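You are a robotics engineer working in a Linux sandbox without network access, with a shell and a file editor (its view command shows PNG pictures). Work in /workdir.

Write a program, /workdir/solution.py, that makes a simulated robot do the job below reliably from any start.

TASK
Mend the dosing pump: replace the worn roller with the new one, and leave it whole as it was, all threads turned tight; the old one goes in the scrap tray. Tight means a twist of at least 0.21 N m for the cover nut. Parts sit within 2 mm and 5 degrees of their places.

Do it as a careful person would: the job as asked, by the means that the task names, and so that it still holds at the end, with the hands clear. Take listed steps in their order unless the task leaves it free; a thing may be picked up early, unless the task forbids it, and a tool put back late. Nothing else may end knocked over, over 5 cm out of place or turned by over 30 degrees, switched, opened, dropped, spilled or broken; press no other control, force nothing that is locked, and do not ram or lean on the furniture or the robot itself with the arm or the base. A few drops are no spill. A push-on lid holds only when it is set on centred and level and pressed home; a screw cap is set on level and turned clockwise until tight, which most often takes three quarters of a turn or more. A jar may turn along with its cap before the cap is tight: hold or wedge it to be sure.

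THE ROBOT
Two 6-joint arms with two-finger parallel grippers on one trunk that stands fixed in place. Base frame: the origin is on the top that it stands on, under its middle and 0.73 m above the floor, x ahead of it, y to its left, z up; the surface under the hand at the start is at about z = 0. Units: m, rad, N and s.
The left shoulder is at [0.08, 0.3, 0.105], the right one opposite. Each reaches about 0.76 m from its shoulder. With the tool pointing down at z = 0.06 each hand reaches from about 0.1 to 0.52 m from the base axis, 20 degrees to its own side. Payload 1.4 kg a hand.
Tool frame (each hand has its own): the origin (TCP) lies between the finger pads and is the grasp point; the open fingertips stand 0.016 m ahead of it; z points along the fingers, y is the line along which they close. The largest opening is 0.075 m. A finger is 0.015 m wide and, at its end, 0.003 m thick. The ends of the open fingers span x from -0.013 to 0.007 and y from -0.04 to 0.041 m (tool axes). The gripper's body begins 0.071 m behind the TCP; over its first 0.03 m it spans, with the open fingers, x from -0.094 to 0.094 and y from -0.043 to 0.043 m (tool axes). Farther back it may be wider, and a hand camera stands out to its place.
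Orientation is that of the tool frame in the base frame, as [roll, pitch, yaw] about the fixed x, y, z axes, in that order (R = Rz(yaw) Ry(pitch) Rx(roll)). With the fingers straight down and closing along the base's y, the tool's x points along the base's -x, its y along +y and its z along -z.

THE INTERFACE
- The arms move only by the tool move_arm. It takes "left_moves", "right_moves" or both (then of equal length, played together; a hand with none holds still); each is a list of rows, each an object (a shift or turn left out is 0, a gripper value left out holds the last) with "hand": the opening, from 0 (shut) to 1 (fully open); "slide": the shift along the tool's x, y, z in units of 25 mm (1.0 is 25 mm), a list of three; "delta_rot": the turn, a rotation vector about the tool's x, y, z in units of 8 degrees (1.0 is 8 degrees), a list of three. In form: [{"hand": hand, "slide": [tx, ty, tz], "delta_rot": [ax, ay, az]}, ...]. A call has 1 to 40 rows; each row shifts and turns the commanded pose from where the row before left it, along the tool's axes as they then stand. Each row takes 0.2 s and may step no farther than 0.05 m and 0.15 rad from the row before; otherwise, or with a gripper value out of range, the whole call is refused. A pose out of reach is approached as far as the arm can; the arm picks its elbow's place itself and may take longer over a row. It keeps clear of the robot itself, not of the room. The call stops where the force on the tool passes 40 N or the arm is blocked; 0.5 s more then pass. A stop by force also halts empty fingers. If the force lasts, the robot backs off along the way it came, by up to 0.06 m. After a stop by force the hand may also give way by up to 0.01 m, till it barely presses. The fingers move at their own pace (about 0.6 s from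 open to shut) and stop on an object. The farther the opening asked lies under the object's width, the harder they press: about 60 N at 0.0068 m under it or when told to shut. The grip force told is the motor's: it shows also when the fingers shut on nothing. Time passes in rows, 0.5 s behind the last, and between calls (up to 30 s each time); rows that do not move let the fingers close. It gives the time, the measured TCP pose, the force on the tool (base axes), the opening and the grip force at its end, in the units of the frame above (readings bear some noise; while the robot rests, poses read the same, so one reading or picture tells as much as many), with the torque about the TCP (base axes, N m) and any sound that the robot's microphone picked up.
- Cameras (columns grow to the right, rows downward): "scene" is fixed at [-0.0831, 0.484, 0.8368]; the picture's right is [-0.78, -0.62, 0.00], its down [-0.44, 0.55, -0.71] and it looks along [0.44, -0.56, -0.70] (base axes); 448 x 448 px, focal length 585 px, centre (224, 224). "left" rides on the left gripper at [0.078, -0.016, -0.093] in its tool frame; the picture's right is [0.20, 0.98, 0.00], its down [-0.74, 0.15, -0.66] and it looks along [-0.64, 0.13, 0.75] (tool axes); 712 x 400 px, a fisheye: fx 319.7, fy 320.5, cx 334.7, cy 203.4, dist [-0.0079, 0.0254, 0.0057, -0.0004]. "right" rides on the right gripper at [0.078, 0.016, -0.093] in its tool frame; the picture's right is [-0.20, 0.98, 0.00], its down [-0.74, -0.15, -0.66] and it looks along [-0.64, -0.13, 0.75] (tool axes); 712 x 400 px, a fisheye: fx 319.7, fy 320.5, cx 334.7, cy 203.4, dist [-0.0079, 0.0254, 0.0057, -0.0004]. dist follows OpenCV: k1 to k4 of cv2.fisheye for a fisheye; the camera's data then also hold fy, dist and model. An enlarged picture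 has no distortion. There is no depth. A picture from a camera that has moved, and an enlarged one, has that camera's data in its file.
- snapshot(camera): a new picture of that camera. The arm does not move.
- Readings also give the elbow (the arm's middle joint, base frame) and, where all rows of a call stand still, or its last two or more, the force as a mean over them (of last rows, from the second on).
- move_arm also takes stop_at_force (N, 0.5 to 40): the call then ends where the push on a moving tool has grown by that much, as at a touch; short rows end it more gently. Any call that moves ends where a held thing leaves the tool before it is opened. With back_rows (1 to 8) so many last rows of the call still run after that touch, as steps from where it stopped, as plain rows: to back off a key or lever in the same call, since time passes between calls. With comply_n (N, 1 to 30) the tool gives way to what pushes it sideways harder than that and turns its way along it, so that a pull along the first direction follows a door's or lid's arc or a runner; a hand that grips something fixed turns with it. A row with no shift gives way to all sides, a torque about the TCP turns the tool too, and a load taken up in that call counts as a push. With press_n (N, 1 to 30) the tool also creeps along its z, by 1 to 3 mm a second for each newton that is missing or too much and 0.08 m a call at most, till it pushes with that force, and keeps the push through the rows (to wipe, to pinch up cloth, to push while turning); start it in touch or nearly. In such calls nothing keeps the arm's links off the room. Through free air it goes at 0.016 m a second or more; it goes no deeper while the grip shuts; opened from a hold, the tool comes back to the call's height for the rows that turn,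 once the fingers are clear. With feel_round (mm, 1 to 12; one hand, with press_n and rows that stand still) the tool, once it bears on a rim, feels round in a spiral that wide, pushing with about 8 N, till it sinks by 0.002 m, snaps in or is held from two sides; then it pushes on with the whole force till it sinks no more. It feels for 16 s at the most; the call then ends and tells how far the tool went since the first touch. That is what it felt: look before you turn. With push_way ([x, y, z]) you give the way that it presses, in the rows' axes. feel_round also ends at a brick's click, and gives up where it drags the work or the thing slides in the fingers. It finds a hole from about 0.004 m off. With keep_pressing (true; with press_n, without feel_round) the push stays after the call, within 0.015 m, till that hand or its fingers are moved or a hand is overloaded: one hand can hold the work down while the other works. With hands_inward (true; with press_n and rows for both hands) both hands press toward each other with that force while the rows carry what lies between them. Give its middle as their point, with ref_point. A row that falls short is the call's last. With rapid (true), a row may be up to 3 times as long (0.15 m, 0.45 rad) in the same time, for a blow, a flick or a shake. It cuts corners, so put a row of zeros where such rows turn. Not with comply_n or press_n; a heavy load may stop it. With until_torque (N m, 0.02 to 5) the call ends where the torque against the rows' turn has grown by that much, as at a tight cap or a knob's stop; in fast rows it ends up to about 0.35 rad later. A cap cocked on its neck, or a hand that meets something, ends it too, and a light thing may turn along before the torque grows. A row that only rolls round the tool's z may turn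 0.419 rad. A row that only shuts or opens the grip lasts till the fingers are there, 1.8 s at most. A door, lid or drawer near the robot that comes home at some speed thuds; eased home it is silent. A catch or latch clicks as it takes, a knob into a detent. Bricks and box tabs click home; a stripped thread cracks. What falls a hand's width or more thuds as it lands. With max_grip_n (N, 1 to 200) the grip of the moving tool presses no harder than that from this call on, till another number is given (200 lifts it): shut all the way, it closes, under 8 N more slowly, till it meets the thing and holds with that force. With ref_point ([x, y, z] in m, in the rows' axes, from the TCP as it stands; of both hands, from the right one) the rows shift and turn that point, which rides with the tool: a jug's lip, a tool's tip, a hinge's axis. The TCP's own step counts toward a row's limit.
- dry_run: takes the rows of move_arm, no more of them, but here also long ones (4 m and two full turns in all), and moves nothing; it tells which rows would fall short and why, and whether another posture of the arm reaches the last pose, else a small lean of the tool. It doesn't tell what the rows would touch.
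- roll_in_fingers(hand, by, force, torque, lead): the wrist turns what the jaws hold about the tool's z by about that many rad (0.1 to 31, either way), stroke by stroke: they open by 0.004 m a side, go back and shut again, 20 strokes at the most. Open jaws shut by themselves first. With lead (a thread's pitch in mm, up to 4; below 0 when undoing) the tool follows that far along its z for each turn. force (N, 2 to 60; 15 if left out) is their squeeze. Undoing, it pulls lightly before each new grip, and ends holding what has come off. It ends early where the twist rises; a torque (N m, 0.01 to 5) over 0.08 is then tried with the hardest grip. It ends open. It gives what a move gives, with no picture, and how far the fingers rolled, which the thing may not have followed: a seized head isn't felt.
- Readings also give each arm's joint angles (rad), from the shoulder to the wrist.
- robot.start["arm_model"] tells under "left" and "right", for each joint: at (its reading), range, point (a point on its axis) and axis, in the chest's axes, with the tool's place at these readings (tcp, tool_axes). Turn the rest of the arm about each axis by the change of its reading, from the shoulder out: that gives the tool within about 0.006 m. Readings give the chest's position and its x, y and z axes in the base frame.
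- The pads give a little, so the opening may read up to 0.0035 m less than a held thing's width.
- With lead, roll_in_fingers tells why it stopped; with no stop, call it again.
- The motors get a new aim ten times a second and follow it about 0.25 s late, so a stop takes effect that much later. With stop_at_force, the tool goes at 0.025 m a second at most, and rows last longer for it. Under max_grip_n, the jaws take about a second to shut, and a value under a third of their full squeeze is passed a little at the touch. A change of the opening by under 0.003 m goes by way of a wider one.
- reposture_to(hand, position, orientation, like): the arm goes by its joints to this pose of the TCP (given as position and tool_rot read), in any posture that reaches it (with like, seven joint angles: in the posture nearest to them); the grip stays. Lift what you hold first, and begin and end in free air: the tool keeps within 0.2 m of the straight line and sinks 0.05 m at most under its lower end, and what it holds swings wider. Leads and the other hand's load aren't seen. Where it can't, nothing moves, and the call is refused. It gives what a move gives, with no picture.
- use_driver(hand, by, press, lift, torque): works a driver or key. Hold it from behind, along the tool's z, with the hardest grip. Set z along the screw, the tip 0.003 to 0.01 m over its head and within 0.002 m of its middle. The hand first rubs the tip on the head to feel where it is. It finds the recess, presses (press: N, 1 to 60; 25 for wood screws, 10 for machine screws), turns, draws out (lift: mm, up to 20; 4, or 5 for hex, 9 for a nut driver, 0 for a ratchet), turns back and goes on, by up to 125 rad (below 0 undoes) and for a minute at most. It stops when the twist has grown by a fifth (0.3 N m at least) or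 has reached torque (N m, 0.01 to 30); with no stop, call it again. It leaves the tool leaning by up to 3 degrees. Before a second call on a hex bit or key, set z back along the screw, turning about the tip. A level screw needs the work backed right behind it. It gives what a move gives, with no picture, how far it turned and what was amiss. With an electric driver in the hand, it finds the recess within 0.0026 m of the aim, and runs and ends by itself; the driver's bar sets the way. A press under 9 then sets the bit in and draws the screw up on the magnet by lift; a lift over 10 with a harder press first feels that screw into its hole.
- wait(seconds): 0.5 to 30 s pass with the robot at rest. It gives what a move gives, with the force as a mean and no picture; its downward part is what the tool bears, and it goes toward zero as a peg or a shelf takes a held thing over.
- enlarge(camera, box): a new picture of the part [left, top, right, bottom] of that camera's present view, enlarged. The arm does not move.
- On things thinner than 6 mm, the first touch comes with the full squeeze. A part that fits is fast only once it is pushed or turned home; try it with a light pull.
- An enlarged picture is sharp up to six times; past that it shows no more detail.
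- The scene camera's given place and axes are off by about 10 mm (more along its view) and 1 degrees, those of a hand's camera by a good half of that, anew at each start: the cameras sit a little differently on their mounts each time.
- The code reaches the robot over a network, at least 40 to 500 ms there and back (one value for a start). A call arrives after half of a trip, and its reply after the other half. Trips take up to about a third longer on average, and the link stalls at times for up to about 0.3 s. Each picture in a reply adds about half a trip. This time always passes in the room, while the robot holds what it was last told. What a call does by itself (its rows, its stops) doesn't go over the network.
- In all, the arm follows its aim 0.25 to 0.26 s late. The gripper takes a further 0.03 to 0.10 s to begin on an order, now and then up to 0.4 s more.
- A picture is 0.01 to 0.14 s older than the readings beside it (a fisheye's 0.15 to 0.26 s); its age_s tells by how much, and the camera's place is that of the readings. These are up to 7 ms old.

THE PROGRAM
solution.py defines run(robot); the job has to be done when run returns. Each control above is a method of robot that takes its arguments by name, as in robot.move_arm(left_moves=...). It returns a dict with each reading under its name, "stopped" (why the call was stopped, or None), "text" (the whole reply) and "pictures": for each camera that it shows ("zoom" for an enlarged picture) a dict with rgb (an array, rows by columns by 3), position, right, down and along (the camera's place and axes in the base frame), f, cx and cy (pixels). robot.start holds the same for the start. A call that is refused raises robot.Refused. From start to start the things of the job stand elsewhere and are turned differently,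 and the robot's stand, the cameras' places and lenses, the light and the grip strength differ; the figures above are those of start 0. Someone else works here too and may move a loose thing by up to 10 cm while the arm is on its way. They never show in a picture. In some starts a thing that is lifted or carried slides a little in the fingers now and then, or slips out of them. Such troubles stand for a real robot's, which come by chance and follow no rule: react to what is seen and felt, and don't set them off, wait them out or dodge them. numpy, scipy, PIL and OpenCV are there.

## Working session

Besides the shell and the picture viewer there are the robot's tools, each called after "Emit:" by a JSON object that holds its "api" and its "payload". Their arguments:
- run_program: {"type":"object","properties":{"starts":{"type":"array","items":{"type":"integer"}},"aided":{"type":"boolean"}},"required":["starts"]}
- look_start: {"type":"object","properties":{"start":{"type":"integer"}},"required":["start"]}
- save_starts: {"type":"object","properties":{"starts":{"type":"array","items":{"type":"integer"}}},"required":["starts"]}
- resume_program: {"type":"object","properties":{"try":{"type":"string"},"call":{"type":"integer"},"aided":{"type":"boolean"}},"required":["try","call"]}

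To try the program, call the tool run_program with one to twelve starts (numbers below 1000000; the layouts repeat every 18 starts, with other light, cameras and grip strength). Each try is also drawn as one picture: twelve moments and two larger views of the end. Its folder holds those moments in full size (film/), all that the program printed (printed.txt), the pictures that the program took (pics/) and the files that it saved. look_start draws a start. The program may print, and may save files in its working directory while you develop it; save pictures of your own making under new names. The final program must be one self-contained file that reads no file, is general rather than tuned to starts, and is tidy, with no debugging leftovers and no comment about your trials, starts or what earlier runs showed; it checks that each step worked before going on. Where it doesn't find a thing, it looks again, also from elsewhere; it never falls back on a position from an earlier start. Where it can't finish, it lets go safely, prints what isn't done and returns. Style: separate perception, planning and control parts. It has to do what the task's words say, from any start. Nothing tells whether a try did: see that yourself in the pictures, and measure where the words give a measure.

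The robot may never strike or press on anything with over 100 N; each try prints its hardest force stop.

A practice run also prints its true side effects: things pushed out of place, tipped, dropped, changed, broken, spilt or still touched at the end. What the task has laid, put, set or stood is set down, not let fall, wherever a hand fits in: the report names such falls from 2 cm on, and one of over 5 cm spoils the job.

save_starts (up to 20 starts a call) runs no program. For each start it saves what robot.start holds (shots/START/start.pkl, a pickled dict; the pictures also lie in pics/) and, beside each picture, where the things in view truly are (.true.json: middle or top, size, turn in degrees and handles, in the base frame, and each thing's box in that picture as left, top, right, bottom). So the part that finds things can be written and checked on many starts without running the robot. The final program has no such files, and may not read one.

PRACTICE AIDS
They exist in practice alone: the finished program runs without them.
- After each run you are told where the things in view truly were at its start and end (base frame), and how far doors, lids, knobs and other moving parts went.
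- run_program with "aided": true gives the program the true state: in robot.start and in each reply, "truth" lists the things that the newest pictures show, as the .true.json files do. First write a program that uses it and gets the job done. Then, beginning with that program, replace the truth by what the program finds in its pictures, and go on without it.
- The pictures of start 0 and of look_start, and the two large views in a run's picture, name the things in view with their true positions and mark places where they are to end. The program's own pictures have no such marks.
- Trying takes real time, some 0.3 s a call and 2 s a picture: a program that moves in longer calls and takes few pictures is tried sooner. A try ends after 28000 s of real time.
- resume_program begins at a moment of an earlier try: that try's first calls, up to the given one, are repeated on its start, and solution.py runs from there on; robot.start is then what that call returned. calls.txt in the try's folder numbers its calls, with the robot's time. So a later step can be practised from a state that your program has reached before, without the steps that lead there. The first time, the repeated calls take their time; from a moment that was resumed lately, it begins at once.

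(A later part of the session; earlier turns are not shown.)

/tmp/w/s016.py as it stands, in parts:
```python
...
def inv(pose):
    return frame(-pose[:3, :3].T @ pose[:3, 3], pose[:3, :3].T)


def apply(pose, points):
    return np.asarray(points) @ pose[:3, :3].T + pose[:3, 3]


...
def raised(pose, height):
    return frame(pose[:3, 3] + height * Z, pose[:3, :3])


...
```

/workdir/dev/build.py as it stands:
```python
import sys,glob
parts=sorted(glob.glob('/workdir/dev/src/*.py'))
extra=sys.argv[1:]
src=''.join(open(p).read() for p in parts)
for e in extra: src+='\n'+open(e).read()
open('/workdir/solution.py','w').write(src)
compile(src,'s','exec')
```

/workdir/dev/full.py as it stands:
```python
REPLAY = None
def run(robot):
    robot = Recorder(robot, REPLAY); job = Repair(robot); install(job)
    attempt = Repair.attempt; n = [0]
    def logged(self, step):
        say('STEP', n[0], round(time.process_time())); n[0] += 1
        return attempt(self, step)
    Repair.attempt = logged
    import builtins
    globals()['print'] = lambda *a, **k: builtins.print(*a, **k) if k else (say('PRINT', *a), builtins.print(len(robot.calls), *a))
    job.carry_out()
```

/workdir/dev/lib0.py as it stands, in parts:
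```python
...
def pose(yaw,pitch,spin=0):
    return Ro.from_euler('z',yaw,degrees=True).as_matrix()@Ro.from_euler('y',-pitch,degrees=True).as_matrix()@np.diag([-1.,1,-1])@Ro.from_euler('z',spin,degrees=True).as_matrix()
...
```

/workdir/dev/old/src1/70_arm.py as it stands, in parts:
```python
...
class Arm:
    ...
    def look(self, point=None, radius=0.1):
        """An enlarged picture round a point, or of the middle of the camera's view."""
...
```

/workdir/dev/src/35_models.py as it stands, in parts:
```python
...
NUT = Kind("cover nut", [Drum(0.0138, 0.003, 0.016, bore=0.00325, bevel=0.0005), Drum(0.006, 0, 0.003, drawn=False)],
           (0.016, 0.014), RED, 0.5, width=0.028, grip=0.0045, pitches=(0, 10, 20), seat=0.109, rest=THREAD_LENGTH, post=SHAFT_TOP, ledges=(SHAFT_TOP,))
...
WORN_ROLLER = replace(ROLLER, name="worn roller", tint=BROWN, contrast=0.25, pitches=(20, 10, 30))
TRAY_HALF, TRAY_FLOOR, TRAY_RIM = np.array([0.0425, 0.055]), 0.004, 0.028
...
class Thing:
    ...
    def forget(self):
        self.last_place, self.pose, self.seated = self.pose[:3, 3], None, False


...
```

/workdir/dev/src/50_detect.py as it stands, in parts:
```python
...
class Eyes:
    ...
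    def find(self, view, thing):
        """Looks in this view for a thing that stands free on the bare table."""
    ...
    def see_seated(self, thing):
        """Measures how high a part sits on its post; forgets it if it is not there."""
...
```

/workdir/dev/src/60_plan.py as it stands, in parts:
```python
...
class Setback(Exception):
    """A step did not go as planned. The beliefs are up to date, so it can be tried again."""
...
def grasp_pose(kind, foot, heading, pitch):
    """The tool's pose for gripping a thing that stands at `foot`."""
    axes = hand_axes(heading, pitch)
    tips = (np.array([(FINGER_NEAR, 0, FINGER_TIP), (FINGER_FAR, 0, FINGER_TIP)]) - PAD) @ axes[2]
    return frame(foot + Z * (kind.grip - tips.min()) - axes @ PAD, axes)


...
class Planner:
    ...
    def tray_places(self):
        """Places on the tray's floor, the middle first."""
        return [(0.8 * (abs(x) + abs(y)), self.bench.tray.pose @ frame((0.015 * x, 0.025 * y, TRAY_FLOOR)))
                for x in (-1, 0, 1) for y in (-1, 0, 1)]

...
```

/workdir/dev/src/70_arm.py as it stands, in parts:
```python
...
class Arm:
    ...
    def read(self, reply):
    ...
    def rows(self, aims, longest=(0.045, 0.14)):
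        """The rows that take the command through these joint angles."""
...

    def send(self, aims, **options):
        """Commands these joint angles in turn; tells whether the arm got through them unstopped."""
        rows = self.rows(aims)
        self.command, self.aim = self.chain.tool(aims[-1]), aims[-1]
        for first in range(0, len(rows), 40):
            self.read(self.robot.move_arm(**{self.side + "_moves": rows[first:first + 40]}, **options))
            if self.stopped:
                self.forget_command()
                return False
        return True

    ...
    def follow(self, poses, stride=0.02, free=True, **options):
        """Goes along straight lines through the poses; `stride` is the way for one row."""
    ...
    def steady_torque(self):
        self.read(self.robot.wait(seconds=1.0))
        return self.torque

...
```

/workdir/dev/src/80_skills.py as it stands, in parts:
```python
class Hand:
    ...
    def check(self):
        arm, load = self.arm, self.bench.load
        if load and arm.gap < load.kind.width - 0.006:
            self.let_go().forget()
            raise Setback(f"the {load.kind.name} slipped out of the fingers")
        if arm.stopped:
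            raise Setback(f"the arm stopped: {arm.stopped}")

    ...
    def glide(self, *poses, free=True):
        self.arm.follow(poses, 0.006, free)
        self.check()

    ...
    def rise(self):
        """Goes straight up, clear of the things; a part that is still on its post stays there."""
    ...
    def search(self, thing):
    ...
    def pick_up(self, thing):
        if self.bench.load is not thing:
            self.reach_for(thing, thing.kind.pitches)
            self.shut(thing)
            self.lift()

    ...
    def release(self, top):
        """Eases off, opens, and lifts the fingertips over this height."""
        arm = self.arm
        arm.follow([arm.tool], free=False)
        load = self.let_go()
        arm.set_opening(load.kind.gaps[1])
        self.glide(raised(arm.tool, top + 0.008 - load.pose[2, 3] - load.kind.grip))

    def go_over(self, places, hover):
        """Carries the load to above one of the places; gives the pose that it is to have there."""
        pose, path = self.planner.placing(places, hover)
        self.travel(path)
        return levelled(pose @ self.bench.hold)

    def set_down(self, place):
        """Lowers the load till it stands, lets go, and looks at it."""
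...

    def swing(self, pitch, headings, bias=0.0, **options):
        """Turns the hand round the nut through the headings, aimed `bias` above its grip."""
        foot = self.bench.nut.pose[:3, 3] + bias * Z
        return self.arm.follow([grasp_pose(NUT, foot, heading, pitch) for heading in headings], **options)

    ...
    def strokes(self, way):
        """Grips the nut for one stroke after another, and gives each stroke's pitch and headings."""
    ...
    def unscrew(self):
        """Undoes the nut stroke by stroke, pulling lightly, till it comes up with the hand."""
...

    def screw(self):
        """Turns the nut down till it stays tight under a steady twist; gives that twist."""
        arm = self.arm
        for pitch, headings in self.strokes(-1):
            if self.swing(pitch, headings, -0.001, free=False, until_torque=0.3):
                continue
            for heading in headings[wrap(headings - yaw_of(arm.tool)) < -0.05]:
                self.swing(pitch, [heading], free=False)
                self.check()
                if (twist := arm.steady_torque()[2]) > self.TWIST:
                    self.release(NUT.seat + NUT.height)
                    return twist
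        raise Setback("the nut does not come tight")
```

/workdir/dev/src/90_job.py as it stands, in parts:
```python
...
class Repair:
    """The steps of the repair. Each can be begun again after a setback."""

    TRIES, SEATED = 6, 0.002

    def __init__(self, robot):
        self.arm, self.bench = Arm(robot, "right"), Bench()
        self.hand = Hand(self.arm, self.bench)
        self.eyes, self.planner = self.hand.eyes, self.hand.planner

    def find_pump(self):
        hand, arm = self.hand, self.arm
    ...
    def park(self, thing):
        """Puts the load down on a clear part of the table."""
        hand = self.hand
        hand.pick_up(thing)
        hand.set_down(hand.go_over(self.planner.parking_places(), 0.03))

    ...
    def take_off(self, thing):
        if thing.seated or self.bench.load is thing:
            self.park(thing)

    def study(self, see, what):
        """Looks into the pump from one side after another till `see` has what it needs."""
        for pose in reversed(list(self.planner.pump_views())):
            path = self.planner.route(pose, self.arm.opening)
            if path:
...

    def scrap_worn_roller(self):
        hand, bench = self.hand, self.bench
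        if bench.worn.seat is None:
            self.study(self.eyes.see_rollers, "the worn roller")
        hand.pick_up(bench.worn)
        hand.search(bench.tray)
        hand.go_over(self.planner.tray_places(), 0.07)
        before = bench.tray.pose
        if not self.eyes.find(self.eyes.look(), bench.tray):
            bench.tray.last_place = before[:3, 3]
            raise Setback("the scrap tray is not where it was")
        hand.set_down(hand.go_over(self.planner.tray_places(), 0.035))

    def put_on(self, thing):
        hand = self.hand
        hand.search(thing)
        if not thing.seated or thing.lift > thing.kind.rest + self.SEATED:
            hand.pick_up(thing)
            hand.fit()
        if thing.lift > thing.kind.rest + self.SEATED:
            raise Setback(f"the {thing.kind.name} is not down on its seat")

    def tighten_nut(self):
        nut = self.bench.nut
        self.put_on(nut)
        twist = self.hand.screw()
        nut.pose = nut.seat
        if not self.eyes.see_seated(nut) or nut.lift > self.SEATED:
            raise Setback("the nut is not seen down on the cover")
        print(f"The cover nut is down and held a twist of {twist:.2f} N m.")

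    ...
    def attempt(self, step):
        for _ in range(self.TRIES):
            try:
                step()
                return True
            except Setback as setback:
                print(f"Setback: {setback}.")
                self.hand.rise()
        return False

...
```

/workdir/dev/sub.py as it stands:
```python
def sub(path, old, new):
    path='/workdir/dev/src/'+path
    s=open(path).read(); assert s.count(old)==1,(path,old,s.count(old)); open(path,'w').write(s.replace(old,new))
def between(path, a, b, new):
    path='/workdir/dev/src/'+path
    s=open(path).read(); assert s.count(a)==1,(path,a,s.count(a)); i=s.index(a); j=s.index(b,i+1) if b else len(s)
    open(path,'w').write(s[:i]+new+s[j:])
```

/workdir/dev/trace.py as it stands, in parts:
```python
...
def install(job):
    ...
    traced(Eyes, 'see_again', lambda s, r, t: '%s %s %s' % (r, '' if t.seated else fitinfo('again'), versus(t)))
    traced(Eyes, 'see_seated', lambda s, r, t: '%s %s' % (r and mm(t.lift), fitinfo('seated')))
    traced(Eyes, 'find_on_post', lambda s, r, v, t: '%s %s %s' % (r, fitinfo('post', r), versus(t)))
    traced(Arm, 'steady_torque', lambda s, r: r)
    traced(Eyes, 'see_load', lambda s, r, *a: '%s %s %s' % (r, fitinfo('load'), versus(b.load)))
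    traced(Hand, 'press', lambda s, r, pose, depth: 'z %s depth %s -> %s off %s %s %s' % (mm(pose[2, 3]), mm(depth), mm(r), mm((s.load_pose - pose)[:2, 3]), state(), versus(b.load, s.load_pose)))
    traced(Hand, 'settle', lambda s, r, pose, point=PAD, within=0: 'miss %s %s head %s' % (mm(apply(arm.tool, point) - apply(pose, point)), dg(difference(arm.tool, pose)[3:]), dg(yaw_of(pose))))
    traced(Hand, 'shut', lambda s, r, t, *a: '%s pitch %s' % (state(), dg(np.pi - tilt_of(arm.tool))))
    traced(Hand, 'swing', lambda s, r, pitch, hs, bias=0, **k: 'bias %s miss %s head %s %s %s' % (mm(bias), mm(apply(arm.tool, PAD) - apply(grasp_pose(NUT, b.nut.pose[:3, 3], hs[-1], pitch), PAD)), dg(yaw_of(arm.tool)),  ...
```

```bash
cd /workdir/runs; for s in 1 2 10 12; do echo == $s; grep -n "STEP 9" 019_start$s/log.txt; awk '/STEP 9/{f=1} f' 019_start$s/log.txt | grep "swing\|steady\|reply\|see_seated\|PRINT" | cut -c1-170 | head -75 | tail -45; done
```

```text
== 1
306: 311 STEP 9 30
 392  steady_torque [-0.05  0.17  0.07]
 393  swing bias 0.0 miss [ 0.3 -0.6 -1.1] head 49.9 0.6 F [2.4, 1.6, -0.9] T [0.   0.22 0.12] gap 26.4
 394  steady_torque [-0.05  0.17  0.04]
 395  swing bias 0.0 miss [ 0.2 -0.3 -1.1] head 42.5 0.7 F [-2.0, -2.7, -5.4] T [0.15 0.   0.11] gap 26.4
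 396  steady_torque [ 0.1  -0.04  0.06]
 397  swing bias 0.0 miss [ 0.6 -0.6 -1.2] head 35.0 0.7 F [0.7, 1.6, -1.9] T [0.05 0.07 0.05] gap 26.4
 398  steady_torque [-0.01  0.05  0.07]
 399  swing bias 0.0 miss [ 0.3 -0.7 -1.2] head 27.5 0.7 F [-0.7, -1.1, -3.7] T [0.31 0.04 0.03] gap 26.4
 400  steady_torque [0.04 0.02 0.07]
 401  swing bias 0.0 miss [ 0.3 -0.6 -1.4] head 20.0 0.7 F [-0.5, -0.7, -3.2] T [ 0.21 -0.01  0.06] gap 26.4
 402  steady_torque [0.11 0.04 0.07]
 403  swing bias 0.0 miss [-0.3  0.  -1.4] head 12.5 0.7 F [-0.5, -1.4, -3.2] T [ 0.37 -0.01  0.05] gap 26.4
 404  steady_torque [0.08 0.06 0.09]
 405  swing bias 0.0 miss [ 0.1 -0.7 -1.5] head 5.1 0.8 F [0.0, 0.6, -2.2] T [0.23 0.01 0.06] gap 26.4
 406  steady_torque [0.06 0.06 0.08]
 407  swing bias 0.0 miss [ 0.  -0.5 -1.6] head -2.5 0.7 F [0.1, -0.1, -2.4] T [ 0.22 -0.06  0.05] gap 26.4
 408  steady_torque [0.05 0.02 0.05]
 409  swing bias 0.0 miss [-0.1 -0.1 -1.3] head -10.0 0.7 F [1.6, -0.2, -1.8] T [ 0.29 -0.05  0.  ] gap 26.4
 410  steady_torque [0.11 0.09 0.04]
 411  swing bias 0.0 miss [-0.1 -0.1 -1.7] head -17.4 0.8 F [0.2, -1.4, -3.0] T [ 0.28 -0.15  0.01] gap 26.4
 412  steady_torque [ 0.48 -0.19  0.02]
 413  swing bias 0.0 miss [-0.6  0.2 -1.4] head -17.4 0.1 F [-1.0, -0.1, -4.4] T [ 0.34 -0.06  0.03] gap 26.4
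 415  swing bias 0.0 miss [ 1.2  0.1 -0.4] head 102.4 0.6 F [1.1, 0.4, -2.5] T [-0.01 -0.04 -0.04] gap 38.3
 417  swing bias -1.0 miss [ 0.2 -0.3 -0.2] head -17.6 0.6 F [3.3, 1.8, 2.1] T [-0.05 -0.03  0.09] gap 24.9
 418  swing bias 0.0 miss [ 0.3 -0.  -0.1] head -17.5 0.1 F [-4.5, -2.1, -0.8] T [ 0.15 -0.4  -0.02] gap 24.9
 420  swing bias 0.0 miss [2.2 0.1 0.5] head 101.9 0.1 F [0.8, 0.7, -0.4] T [ 0.03 -0.11 -0.03] gap 38.0
 424  swing bias -1.0 miss [ 0.7 -0.5  0.3] head -17.7 0.5 F [1.5, 3.0, 4.1] T [-0.11  0.05  0.13] gap 26.7
 425  swing bias 0.0 miss [ 0.4 -0.2  0.5] head -17.8 -0.0 F [-1.3, 0.5, 0.4] T [-0.25  0.02  0.  ] gap 26.7
 427  swing bias 0.0 miss [ 1.2 -0.9  1.1] head 101.4 -0.4 F [-0.9, -1.8, -2.5] T [ 0.   -0.1  -0.02] gap 37.7
 430  swing bias -1.0 miss [ 0.6 -0.6 -0.8] head -17.7 0.5 F [1.4, 1.7, 0.0] T [-0.09 -0.07  0.12] gap 26.4
 431  swing bias 0.0 miss [ 0.4  0.  -0.6] head -17.7 0.0 F [1.3, 1.4, -0.9] T [-0.2  -0.06 -0.02] gap 26.4
 433  swing bias 0.0 miss [2.6 0.3 2.3] head 101.8 0.0 F [0.5, 0.8, -0.4] T [-0.02 -0.09 -0.03] gap 38.3
 437  swing bias -1.0 miss [-0.4  0.1  2. ] head -17.7 0.6 F [2.5, 2.9, 4.6] T [-0.26  0.19  0.07] gap 25.2
 438  swing bias 0.0 miss [-0.4  0.2  2. ] head -17.6 0.1 F [-4.8, -2.3, 0.3] T [ 0.14 -0.37  0.  ] gap 25.2
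 440  swing bias 0.0 miss [-0.5 -0.2 -3.5] head 101.7 -0.1 F [2.9, 1.8, 0.8] T [ 0.02 -0.01 -0.03] gap 38.0
 444  swing bias -1.0 miss [ 0.1 -0.5  0.1] head -17.9 0.3 F [3.6, 3.7, 3.0] T [-0.24  0.09  0.09] gap 26.7
 445  swing bias 0.0 miss [ 0.1 -0.3  0.2] head -17.9 -0.0 F [-3.3, -2.6, 0.8] T [-0.04 -0.15  0.04] gap 26.7
 447  swing bias 0.0 miss [2.7 0.4 2.8] head 101.7 -0.1 F [1.0, 0.6, -0.2] T [-0.02 -0.07 -0.03] gap 37.7
 450  swing bias -1.0 miss [ 0.1 -0.4 -0.4] head -18.0 0.2 F [3.4, 3.9, 2.1] T [-0.18  0.05  0.04] gap 26.1
 451  swing bias 0.0 miss [ 0.1 -0.2 -0.4] head -18.1 -0.1 F [-2.5, -1.3, 0.3] T [ 0.17 -0.23 -0.02] gap 26.1
 453  swing bias 0.0 miss [2.4 1.  1.2] head 101.4 -0.4 F [1.3, 0.8, -0.3] T [ 0.   -0.06 -0.04] gap 38.0
 457  swing bias -1.0 miss [ 0.4 -0.5  0.1] head -17.6 0.6 F [3.4, 3.0, 1.3] T [-0.23  0.01  0.1 ] gap 25.2
 458  swing bias 0.0 miss [-0.1 -0.3  0.2] head -17.7 -0.0 F [0.5, 1.8, 0.5] T [-0.24 -0.14  0.04] gap 25.2
 460  swing bias 0.0 miss [ 0.9 -1.7  0.5] head 101.6 -0.2 F [-3.3, -3.2, -3.9] T [-0.02 -0.09 -0.01] gap 38.3
 463  swing bias -1.0 miss [-1.2  0.1  0.5] head -18.0 0.2 F [2.4, 1.8, 1.8] T [-0.16  0.14  0.04] gap 26.7
== 2
253: 243 STEP 9 29
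 313  swing bias 0.0 miss [ 0.3 -0.3  0.5] head 65.5 1.1 F [-2.9, -2.5, 0.3] T [ 0.02 -0.1   0.08] gap 26.7
 314  steady_torque [ 0.04 -0.16  0.09]
 315  swing bias 0.0 miss [-0.  -0.3  0.6] head 58.2 0.9 F [-4.0, -1.5, -0.9] T [-0.06 -0.12  0.11] gap 26.7
 316  steady_torque [-0.05 -0.13  0.08]
 317  swing bias 0.0 miss [ 0.  -0.6  0.8] head 50.9 0.8 F [-5.1, -1.9, 0.2] T [-0.09 -0.14  0.07] gap 26.7
 318  steady_torque [-0.04 -0.14  0.09]
 319  swing bias 0.0 miss [-0.  -0.4  0.5] head 43.6 0.7 F [-5.0, -2.9, -0.9] T [ 0.03 -0.26  0.08] gap 26.7
 320  steady_torque [ 0.03 -0.17  0.04]
 321  swing bias 0.0 miss [-0.  -0.   0.4] head 36.5 0.7 F [-2.1, -0.4, -1.5] T [-0.03 -0.15  0.11] gap 26.7
 322  steady_torque [-0.04 -0.16  0.09]
 323  swing bias 0.0 miss [-0.2 -0.   0.2] head 29.4 0.7 F [3.6, 2.2, 3.3] T [-0.08 -0.13  0.06] gap 26.7
 324  steady_torque [-0.19 -0.02  0.11]
 325  swing bias 0.0 miss [0.  0.  0.1] head 22.2 0.7 F [1.7, 4.6, 2.7] T [-0.21 -0.04  0.1 ] gap 26.7
 326  steady_torque [-0.23 -0.04  0.12]
 327  swing bias 0.0 miss [-0.1  0.1  0. ] head 14.9 0.5 F [4.3, 4.6, 4.1] T [-0.24  0.08  0.1 ] gap 26.7
 328  steady_torque [-0.28  0.06  0.08]
 329  swing bias 0.0 miss [-0.3 -0.   0.1] head 8.1 0.8 F [0.3, 1.0, 2.1] T [-0.08  0.11  0.07] gap 26.7
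 330  steady_torque [-0.18  0.05  0.07]
 331  swing bias 0.0 miss [-0.1  0.3  0. ] head 0.9 0.8 F [2.9, 3.1, 2.7] T [-0.1  -0.01  0.1 ] gap 26.7
 332  steady_torque [-0.1  -0.03  0.08]
 333  swing bias 0.0 miss [-0.5  0.1 -0. ] head -6.3 0.8 F [2.9, 3.9, 2.6] T [-0.14  0.03  0.11] gap 26.7
 334  steady_torque [-0.14  0.03  0.07]
 335  swing bias 0.0 miss [-0.4  0.  -0.2] head -13.5 0.6 F [3.3, 5.3, 3.0] T [-0.38  0.05  0.09] gap 26.7
 336  steady_torque [-0.36  0.04  0.07]
 337  swing bias 0.0 miss [-0.6 -0.1 -0.3] head -20.3 1.1 F [2.3, 2.5, 1.1] T [ 0.1  -0.13  0.07] gap 26.7
 338  steady_torque [-0.06 -0.1   0.08]
 339  swing bias 0.0 miss [-0.6  0.1 -0.4] head -27.3 1.2 F [2.0, 3.4, 1.9] T [-0.25  0.03  0.07] gap 26.7
 340  steady_torque [-0.24 -0.01  0.09]
 341  swing bias 0.0 miss [-0.8  0.  -0.3] head -34.5 1.1 F [3.1, 4.0, 2.9] T [-0.06 -0.07  0.06] gap 26.7
 342  steady_torque [-0.12 -0.05  0.06]
 343  swing bias 0.0 miss [-1.   0.2 -0.3] head -42.2 0.5 F [3.7, 3.6, 2.9] T [-0.32  0.3   0.06] gap 26.7
 344  steady_torque [-0.32  0.19  0.06]
 345  swing bias 0.0 miss [-1.1  0.1 -0.5] head -49.3 0.6 F [2.8, 4.8, 3.6] T [-0.35  0.07  0.07] gap 26.7
 346  steady_torque [-0.33  0.08  0.07]
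 347  swing bias 0.0 miss [-1.4 -0.4 -0.9] head -56.5 0.5 F [3.2, 3.7, 3.0] T [-0.21  0.11  0.08] gap 26.7
 348  steady_torque [-0.28  0.13  0.09]
 349  swing bias 0.0 miss [-1.3 -0.1 -0.8] head -56.4 0.2 F [-5.9, 0.2, -3.2] T [ 0.12 -0.33 -0.02] gap 26.7
 351  swing bias 0.0 miss [ 2.1 -2.9 -2. ] head 143.2 0.2 F [3.7, 2.4, 2.8] T [0.01 0.02 0.02] gap 37.7
 355  swing bias -1.0 miss [-1.8  1.4 -0.8] head -56.7 0.3 F [4.0, 2.9, 3.3] T [-0.28  0.19  0.04] gap 25.1
 356  swing bias 0.0 miss [-1.6  1.1 -0.9] head -56.7 0.0 F [-3.3, 1.2, -3.7] T [-0.07 -0.05 -0.02] gap 25.1
 358  swing bias 0.0 miss [ 0.6 -0.4 -1.2] head 142.6 -0.4 F [3.0, 2.3, 0.8] T [ 0.01  0.05 -0.02] gap 37.9
 360     reply: stopped in row 23 (right hand): the torque grew by the amount asked; the commanded pose is now the measured one ['stopped in row 23 (right hand): the torq
 360  swing bias -1.0 miss [-1.4  0.2 -1.4] head -8.8 48.2 F [-1.4, -1.4, 0.7] T [0.02 0.04 0.01] gap 26.7
 361  swing bias 0.0 miss [-0.6 -0.2 -1.2] head -13.6 0.5 F [2.2, 3.3, 1.4] T [ 0.32 -0.01  0.06] gap 26.7
 362  steady_torque [ 0.14 -0.02  0.11]
== 10
253: 249 STEP 9 29
 327  swing bias 0.0 miss [ 0.3 -0.8  0.3] head 112.0 0.7 F [-1.8, -1.7, -0.5] T [-0.18  0.03  0.11] gap 26.9
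 328  steady_torque [-0.07 -0.04  0.11]
 329  swing bias 0.0 miss [ 0.3 -0.6  0.4] head 104.8 0.7 F [-1.8, -1.4, -0.8] T [-0.17  0.01  0.06] gap 26.9
 330  steady_torque [-0.09 -0.04  0.09]
 331  swing bias 0.0 miss [-0.1 -0.6  0.3] head 97.9 0.8 F [-3.6, -3.2, -0.4] T [ 0.11 -0.02  0.12] gap 26.9
 332  steady_torque [ 0.03 -0.07  0.13]
 333  swing bias 0.0 miss [-0.1 -0.3  0.2] head 90.6 0.7 F [-0.3, -0.7, 0.6] T [-0.17  0.26  0.09] gap 26.9
 334  steady_torque [-0.07  0.06  0.08]
 335  swing bias 0.0 miss [-0.2 -0.7  0.3] head 83.5 0.7 F [-3.0, -2.1, 0.3] T [-0.14 -0.03  0.11] gap 26.9
 336  steady_torque [-0.05 -0.08  0.09]
 337  swing bias 0.0 miss [-0.1 -0.8  0.3] head 76.3 0.7 F [-3.7, -3.9, 0.3] T [-0.1   0.14  0.09] gap 26.9
 338  steady_torque [ 0.   -0.06  0.08]
 339  swing bias 0.0 miss [-0.5 -0.6  0.4] head 69.0 0.5 F [-4.0, -2.5, 0.7] T [-0.11  0.    0.06] gap 26.9
 340  steady_torque [-0.02 -0.12  0.13]
 341  swing bias 0.0 miss [-0.  -0.6  0.3] head 61.8 0.5 F [-3.5, -2.7, 0.2] T [ 0.12 -0.2   0.05] gap 26.9
 342  steady_torque [ 0.03 -0.2   0.1 ]
 343  swing bias 0.0 miss [-0.6 -0.8  0.5] head 54.9 0.8 F [-3.8, -2.9, -0.2] T [-0.1  -0.08  0.09] gap 26.9
 344  steady_torque [-0.02 -0.09  0.08]
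 345  swing bias 0.0 miss [-0.4 -0.4  0.2] head 47.7 0.7 F [-5.1, -1.7, 0.5] T [-0.17 -0.24  0.08] gap 26.9
 346  steady_torque [-0.08 -0.21  0.11]
 347  swing bias 0.0 miss [-0.5 -0.5  0.1] head 40.4 0.6 F [-4.0, -1.2, 0.3] T [-0.02 -0.27  0.08] gap 26.9
 348  steady_torque [ 0.   -0.21  0.08]
 349  swing bias 0.0 miss [-0.5 -0.7  0. ] head 33.2 0.5 F [-4.9, -1.6, -0.8] T [-0.07 -0.24  0.1 ] gap 26.9
 350  steady_torque [ 0.   -0.19  0.08]
 351  swing bias 0.0 miss [-0.1 -0.3  0.1] head 26.4 0.8 F [2.6, 1.8, 2.0] T [-0.02 -0.03  0.09] gap 26.9
 352  steady_torque [-0.08  0.01  0.11]
 353  swing bias 0.0 miss [-0.1 -0.1 -0. ] head 19.0 0.6 F [3.2, 3.6, 2.8] T [0.   0.04 0.07] gap 26.9
 354  steady_torque [-0.05  0.04  0.1 ]
 355  swing bias 0.0 miss [-0.5 -0.3 -0. ] head 11.8 0.5 F [1.8, 4.1, 2.4] T [-0.23 -0.05  0.09] gap 26.9
 356  steady_torque [-0.21  0.01  0.11]
 357  swing bias 0.0 miss [-0.2 -0.2 -0. ] head 4.7 0.6 F [3.0, 3.1, 2.8] T [-0.13  0.03  0.08] gap 26.9
 358  steady_torque [-0.14  0.05  0.08]
 359  swing bias 0.0 miss [-0.5 -0.  -0. ] head -2.4 0.6 F [2.8, 2.4, 3.3] T [-0.14 -0.03  0.11] gap 26.9
 360  steady_torque [-0.15 -0.01  0.11]
 361  swing bias 0.0 miss [-0.6 -0.2 -0.1] head -10.0 0.1 F [4.8, 3.8, 3.6] T [-0.2   0.12  0.12] gap 26.9
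 362  steady_torque [-0.22  0.11  0.08]
 363  swing bias 0.0 miss [-0.6  0.2 -0.2] head -17.3 0.0 F [4.7, 2.8, 3.7] T [-0.25  0.18  0.1 ] gap 26.9
 364  steady_torque [-0.22  0.14  0.07]
 365  swing bias 0.0 miss [-0.7  0.1 -0.6] head -23.9 0.5 F [4.2, 2.9, 2.6] T [-0.16  0.15  0.1 ] gap 26.9
 366  steady_torque [-0.17  0.09  0.05]
 367  swing bias 0.0 miss [-0.8  0.5 -0.2] head -30.7 0.8 F [6.0, 5.4, 5.0] T [-0.46  0.05  0.09] gap 26.9
 368  steady_torque [-0.29  0.07  0.06]
 369  swing bias 0.0 miss [-0.7  0.4 -0.4] head -38.1 0.6 F [2.9, 4.2, 2.3] T [-0.31 -0.01  0.12] gap 26.9
 370  steady_torque [-0.23  0.02  0.09]
 371  swing bias 0.0 miss [-0.9  0.2 -0.3] head -38.1 0.0 F [-0.3, 1.0, -1.6] T [-0.09  0.02  0.06] gap 26.9
== 12
265: 265 STEP 9 31
 342  swing bias 0.0 miss [ 0.4 -0.1 -0. ] head 69.4 0.7 F [-7.1, -5.2, 0.3] T [ 0.08 -0.03  0.05] gap 26.3
 343  steady_torque [ 0.1  -0.17  0.11]
 344  swing bias 0.0 miss [ 0.6 -0.  -0. ] head 62.4 0.9 F [-4.2, -2.9, 0.3] T [-0.01 -0.06  0.09] gap 26.3
 345  steady_torque [ 0.05 -0.11  0.1 ]
 346  swing bias 0.0 miss [ 0.4 -0.1  0.1] head 55.0 0.6 F [0.3, 1.3, -0.1] T [ 0.03 -0.24  0.05] gap 26.3
 347  steady_torque [-0.02 -0.12  0.06]
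 348  swing bias 0.0 miss [0.5 0.1 0.3] head 47.9 0.7 F [-0.2, 0.2, -0.7] T [-0.11  0.09  0.05] gap 26.3
 349  steady_torque [-0.04 -0.02  0.12]
 350  swing bias 0.0 miss [ 0.4  0.  -0.2] head 40.7 0.6 F [0.7, -0.1, -0.3] T [ 0.01 -0.06  0.08] gap 26.3
 351  steady_torque [ 0.   -0.12  0.08]
 352  swing bias 0.0 miss [ 0.2 -0.1 -0.3] head 33.4 0.4 F [0.2, 0.2, 0.4] T [-0.03 -0.03  0.09] gap 26.3
 353  steady_torque [ 0.01 -0.03  0.05]
 354  swing bias 0.0 miss [ 0.4 -0.2 -0.3] head 26.4 0.6 F [-0.6, 0.9, -0.4] T [ 0.01 -0.09  0.06] gap 26.2
 355  steady_torque [ 0.04 -0.02  0.05]
 356  swing bias 0.0 miss [ 0.5 -0.1  0.1] head 19.3 0.7 F [7.6, 6.5, 5.8] T [-0.22  0.21  0.13] gap 26.2
 357  steady_torque [-0.11  0.11  0.04]
 358  swing bias 0.0 miss [ 0.  -0.2 -0.2] head 12.3 0.8 F [3.1, 3.7, 2.7] T [ 0.04 -0.02  0.06] gap 26.2
 359  steady_torque [0.16 0.1  0.1 ]
 360  swing bias 0.0 miss [ 0.  -0.2 -0.3] head 4.9 0.5 F [2.5, 2.1, 2.0] T [-0.03 -0.09  0.09] gap 26.2
 361  steady_torque [-0.06  0.02  0.06]
 362  swing bias 0.0 miss [ 0.1 -0.1 -0.3] head -2.1 0.6 F [1.2, 2.2, 1.8] T [-0.08  0.05  0.1 ] gap 26.1
 363  steady_torque [-0.08  0.08  0.06]
 364  swing bias 0.0 miss [-0.1 -0.2 -0.6] head -9.1 0.8 F [2.3, 3.7, 2.3] T [ 0.06 -0.1   0.07] gap 26.1
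 365  steady_torque [-0.06 -0.03  0.11]
 366  swing bias 0.0 miss [-0.  -0.1 -0.6] head -16.5 0.5 F [1.9, 3.0, 1.9] T [ 0.05 -0.04  0.06] gap 26.1
 367  steady_torque [-0.03 -0.01  0.05]
 368  swing bias 0.0 miss [-0.5 -0.2 -0.7] head -23.8 0.4 F [0.8, 1.5, -0.5] T [-0.25  0.15  0.07] gap 26.1
 369  steady_torque [-0.17  0.    0.02]
 370  swing bias 0.0 miss [-0.4 -0.  -1. ] head -30.6 0.7 F [3.5, 2.8, 2.1] T [ 0.05 -0.09  0.1 ] gap 26.1
 371  steady_torque [ 0.13 -0.12  0.04]
 372  swing bias 0.0 miss [-0.5 -0.  -1.1] head -38.1 0.4 F [4.8, 3.6, 3.3] T [-0.25  0.09  0.07] gap 26.1
 373  steady_torque [-0.24  0.13  0.08]
 374  swing bias 0.0 miss [-0.5 -0.  -1.2] head -38.1 0.1 F [-1.4, -0.6, 0.3] T [-0.15 -0.06 -0.02] gap 26.0
 376  swing bias 0.0 miss [-0.8 -0.4 -3.1] head 140.4 0.3 F [0.2, 0.8, -0.5] T [ 0.03 -0.01 -0.05] gap 38.0
 379  swing bias -1.0 miss [ 0.  -0.4 -0.1] head -59.6 0.3 F [3.7, 4.1, 2.6] T [ 0.02 -0.14  0.06] gap 25.7
 380  swing bias 0.0 miss [-0.1 -0.3  0.1] head -59.5 0.1 F [3.4, 4.3, 1.3] T [ 0.   -0.14 -0.01] gap 25.7
 382  swing bias 0.0 miss [ 0.8 -1.6 -1.6] head 140.2 0.1 F [6.1, 6.1, 2.8] T [ 0.   -0.1  -0.03] gap 37.6
 385     reply: stopped in row 8 (right hand): the torque grew by the amount asked; the commanded pose is now the measured one ['stopped in row 8 (right hand): the torque
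 385  swing bias -1.0 miss [ 0.1 -0.3  0.5] head 103.9 163.9 F [1.3, 1.9, 2.0] T [-0.01 -0.18 -0.05] gap 26.7
 386  swing bias 0.0 miss [ 0.2 -0.3  0.3] head 97.8 0.6 F [-4.0, -3.0, 0.3] T [ 0.05 -0.32  0.08] gap 26.7
 387  steady_torque [ 0.08 -0.28  0.1 ]
 388  swing bias 0.0 miss [ 0.5 -0.4  0.3] head 90.5 0.5 F [-4.1, -2.8, -0.5] T [ 0.07 -0.11  0.09] gap 26.7
 389  steady_torque [ 0.02 -0.18  0.1 ]
 390  swing bias 0.0 miss [ 0.4 -0.5  0.3] head 83.6 0.7 F [-4.4, -3.5, -0.1] T [ 0.03 -0.09  0.06] gap 26.7
 391  steady_torque [ 0.04 -0.09  0.09]
```

```bash
cd /workdir/dev; python3 - <<'E'
from sub import *
between('80_skills.py','    def screw(self):',None,'''    def screw(self):
        """Turns the nut down in short steps till it stays tight under a steady twist; gives that twist."""
        arm = self.arm
        for pitch, headings in self.strokes(-1):
            ahead, snug = headings[1:], True
            while len(ahead):
                step, ahead = np.split(ahead, [1 if snug else 3])
                self.swing(pitch, step, -0.001, free=False)
                self.check()
                snug = arm.torque[2] > 0.45 * self.TWIST
                if snug and (twist := arm.steady_torque()[2]) > self.TWIST:
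                    self.release(NUT.seat + NUT.height)
                    return twist
        raise Setback("the nut does not come tight")
''')
sub('90_job.py','TRIES, SEATED = 6, 0.002','TRIES, SEATED = 6, 0.003')
between('90_job.py','    def scrap_worn_roller(self):','    def put_on(','''    def see_tray(self):
        tray = self.bench.tray
        tray.forget()
        if not self.eyes.find(self.eyes.look(), tray):
            self.hand.search(tray)

    def scrap_worn_roller(self):
        hand, worn, tray = self.hand, self.bench.worn, self.bench.tray
        if worn.seat is None:
            self.study(self.eyes.see_rollers, "the worn roller")
        hand.pick_up(worn)
        hand.search(tray)
        hand.go_over(self.planner.tray_places(), 0.07)
        self.see_tray()
        hand.set_down(hand.go_over(self.planner.tray_places(), 0.035))
        hand.glide(raised(self.arm.tool, 0.03))
        self.see_tray()
        place = worn.last_place if worn.pose is None else worn.pose[:3, 3]
        if (np.abs(apply(inv(tray.pose), place)[:2]) > TRAY_HALF - WORN_ROLLER.radius).any():
            raise Setback("the worn roller is not in the scrap tray")

''')
sub('90_job.py','''            self.park(thing)

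    def study''','''            self.park(thing)
        self.hand.search(thing)
        if thing.seated:
            raise Setback(f"the {thing.kind.name} is still on its post")

    def study''')
sub('90_job.py','''        if not self.eyes.see_seated(nut) or nut.lift > self.SEATED:
            raise Setback("the nut is not seen down on the cover")
''','''        if not self.eyes.see_seated(nut):
            raise Setback("the nut is not seen on the cover")
        if nut.lift > self.SEATED:
            self.hand.unscrew()
            raise Setback("the nut came tight before it was down")
''')
sub('70_arm.py','''            self.read(self.robot.move_arm(**{self.side + "_moves": rows[first:first + 40]}, **options))
''','''            try:
                self.read(self.robot.move_arm(**{self.side + "_moves": rows[first:first + 40]}))
            except self.robot.Refused as refusal:
                self.stopped = str(refusal)
''')
s=open('src/70_arm.py').read().replace(', **options)',')'); open('src/70_arm.py','w').write(s)
sub('80_skills.py','def swing(self, pitch, headings, bias=0.0, **options):','def swing(self, pitch, headings, bias=0.0, free=True):')
sub('80_skills.py','''        return self.arm.follow([grasp_pose(NUT, foot, heading, pitch) for heading in headings], **options)''','''        return self.arm.follow([grasp_pose(NUT, foot, heading, pitch) for heading in headings], free=free)''')
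E
grep -n "options" src/70_arm.py; sed -i 's/lambda s, r, pitch, hs, bias=0, \*\*k/lambda s, r, pitch, hs, bias=0, *a, **k/' trace.py; python3 build.py devtools.py trace.py full.py
```

```text
(no output)
```

```bash
cd /workdir/dev; python3 - <<'E'
from sub import *
sub('90_job.py','        hand.glide(raised(self.arm.tool, 0.03))\n','        hand.rise()\n')
E
python3 build.py devtools.py trace.py full.py
```

```text
(no output)
```

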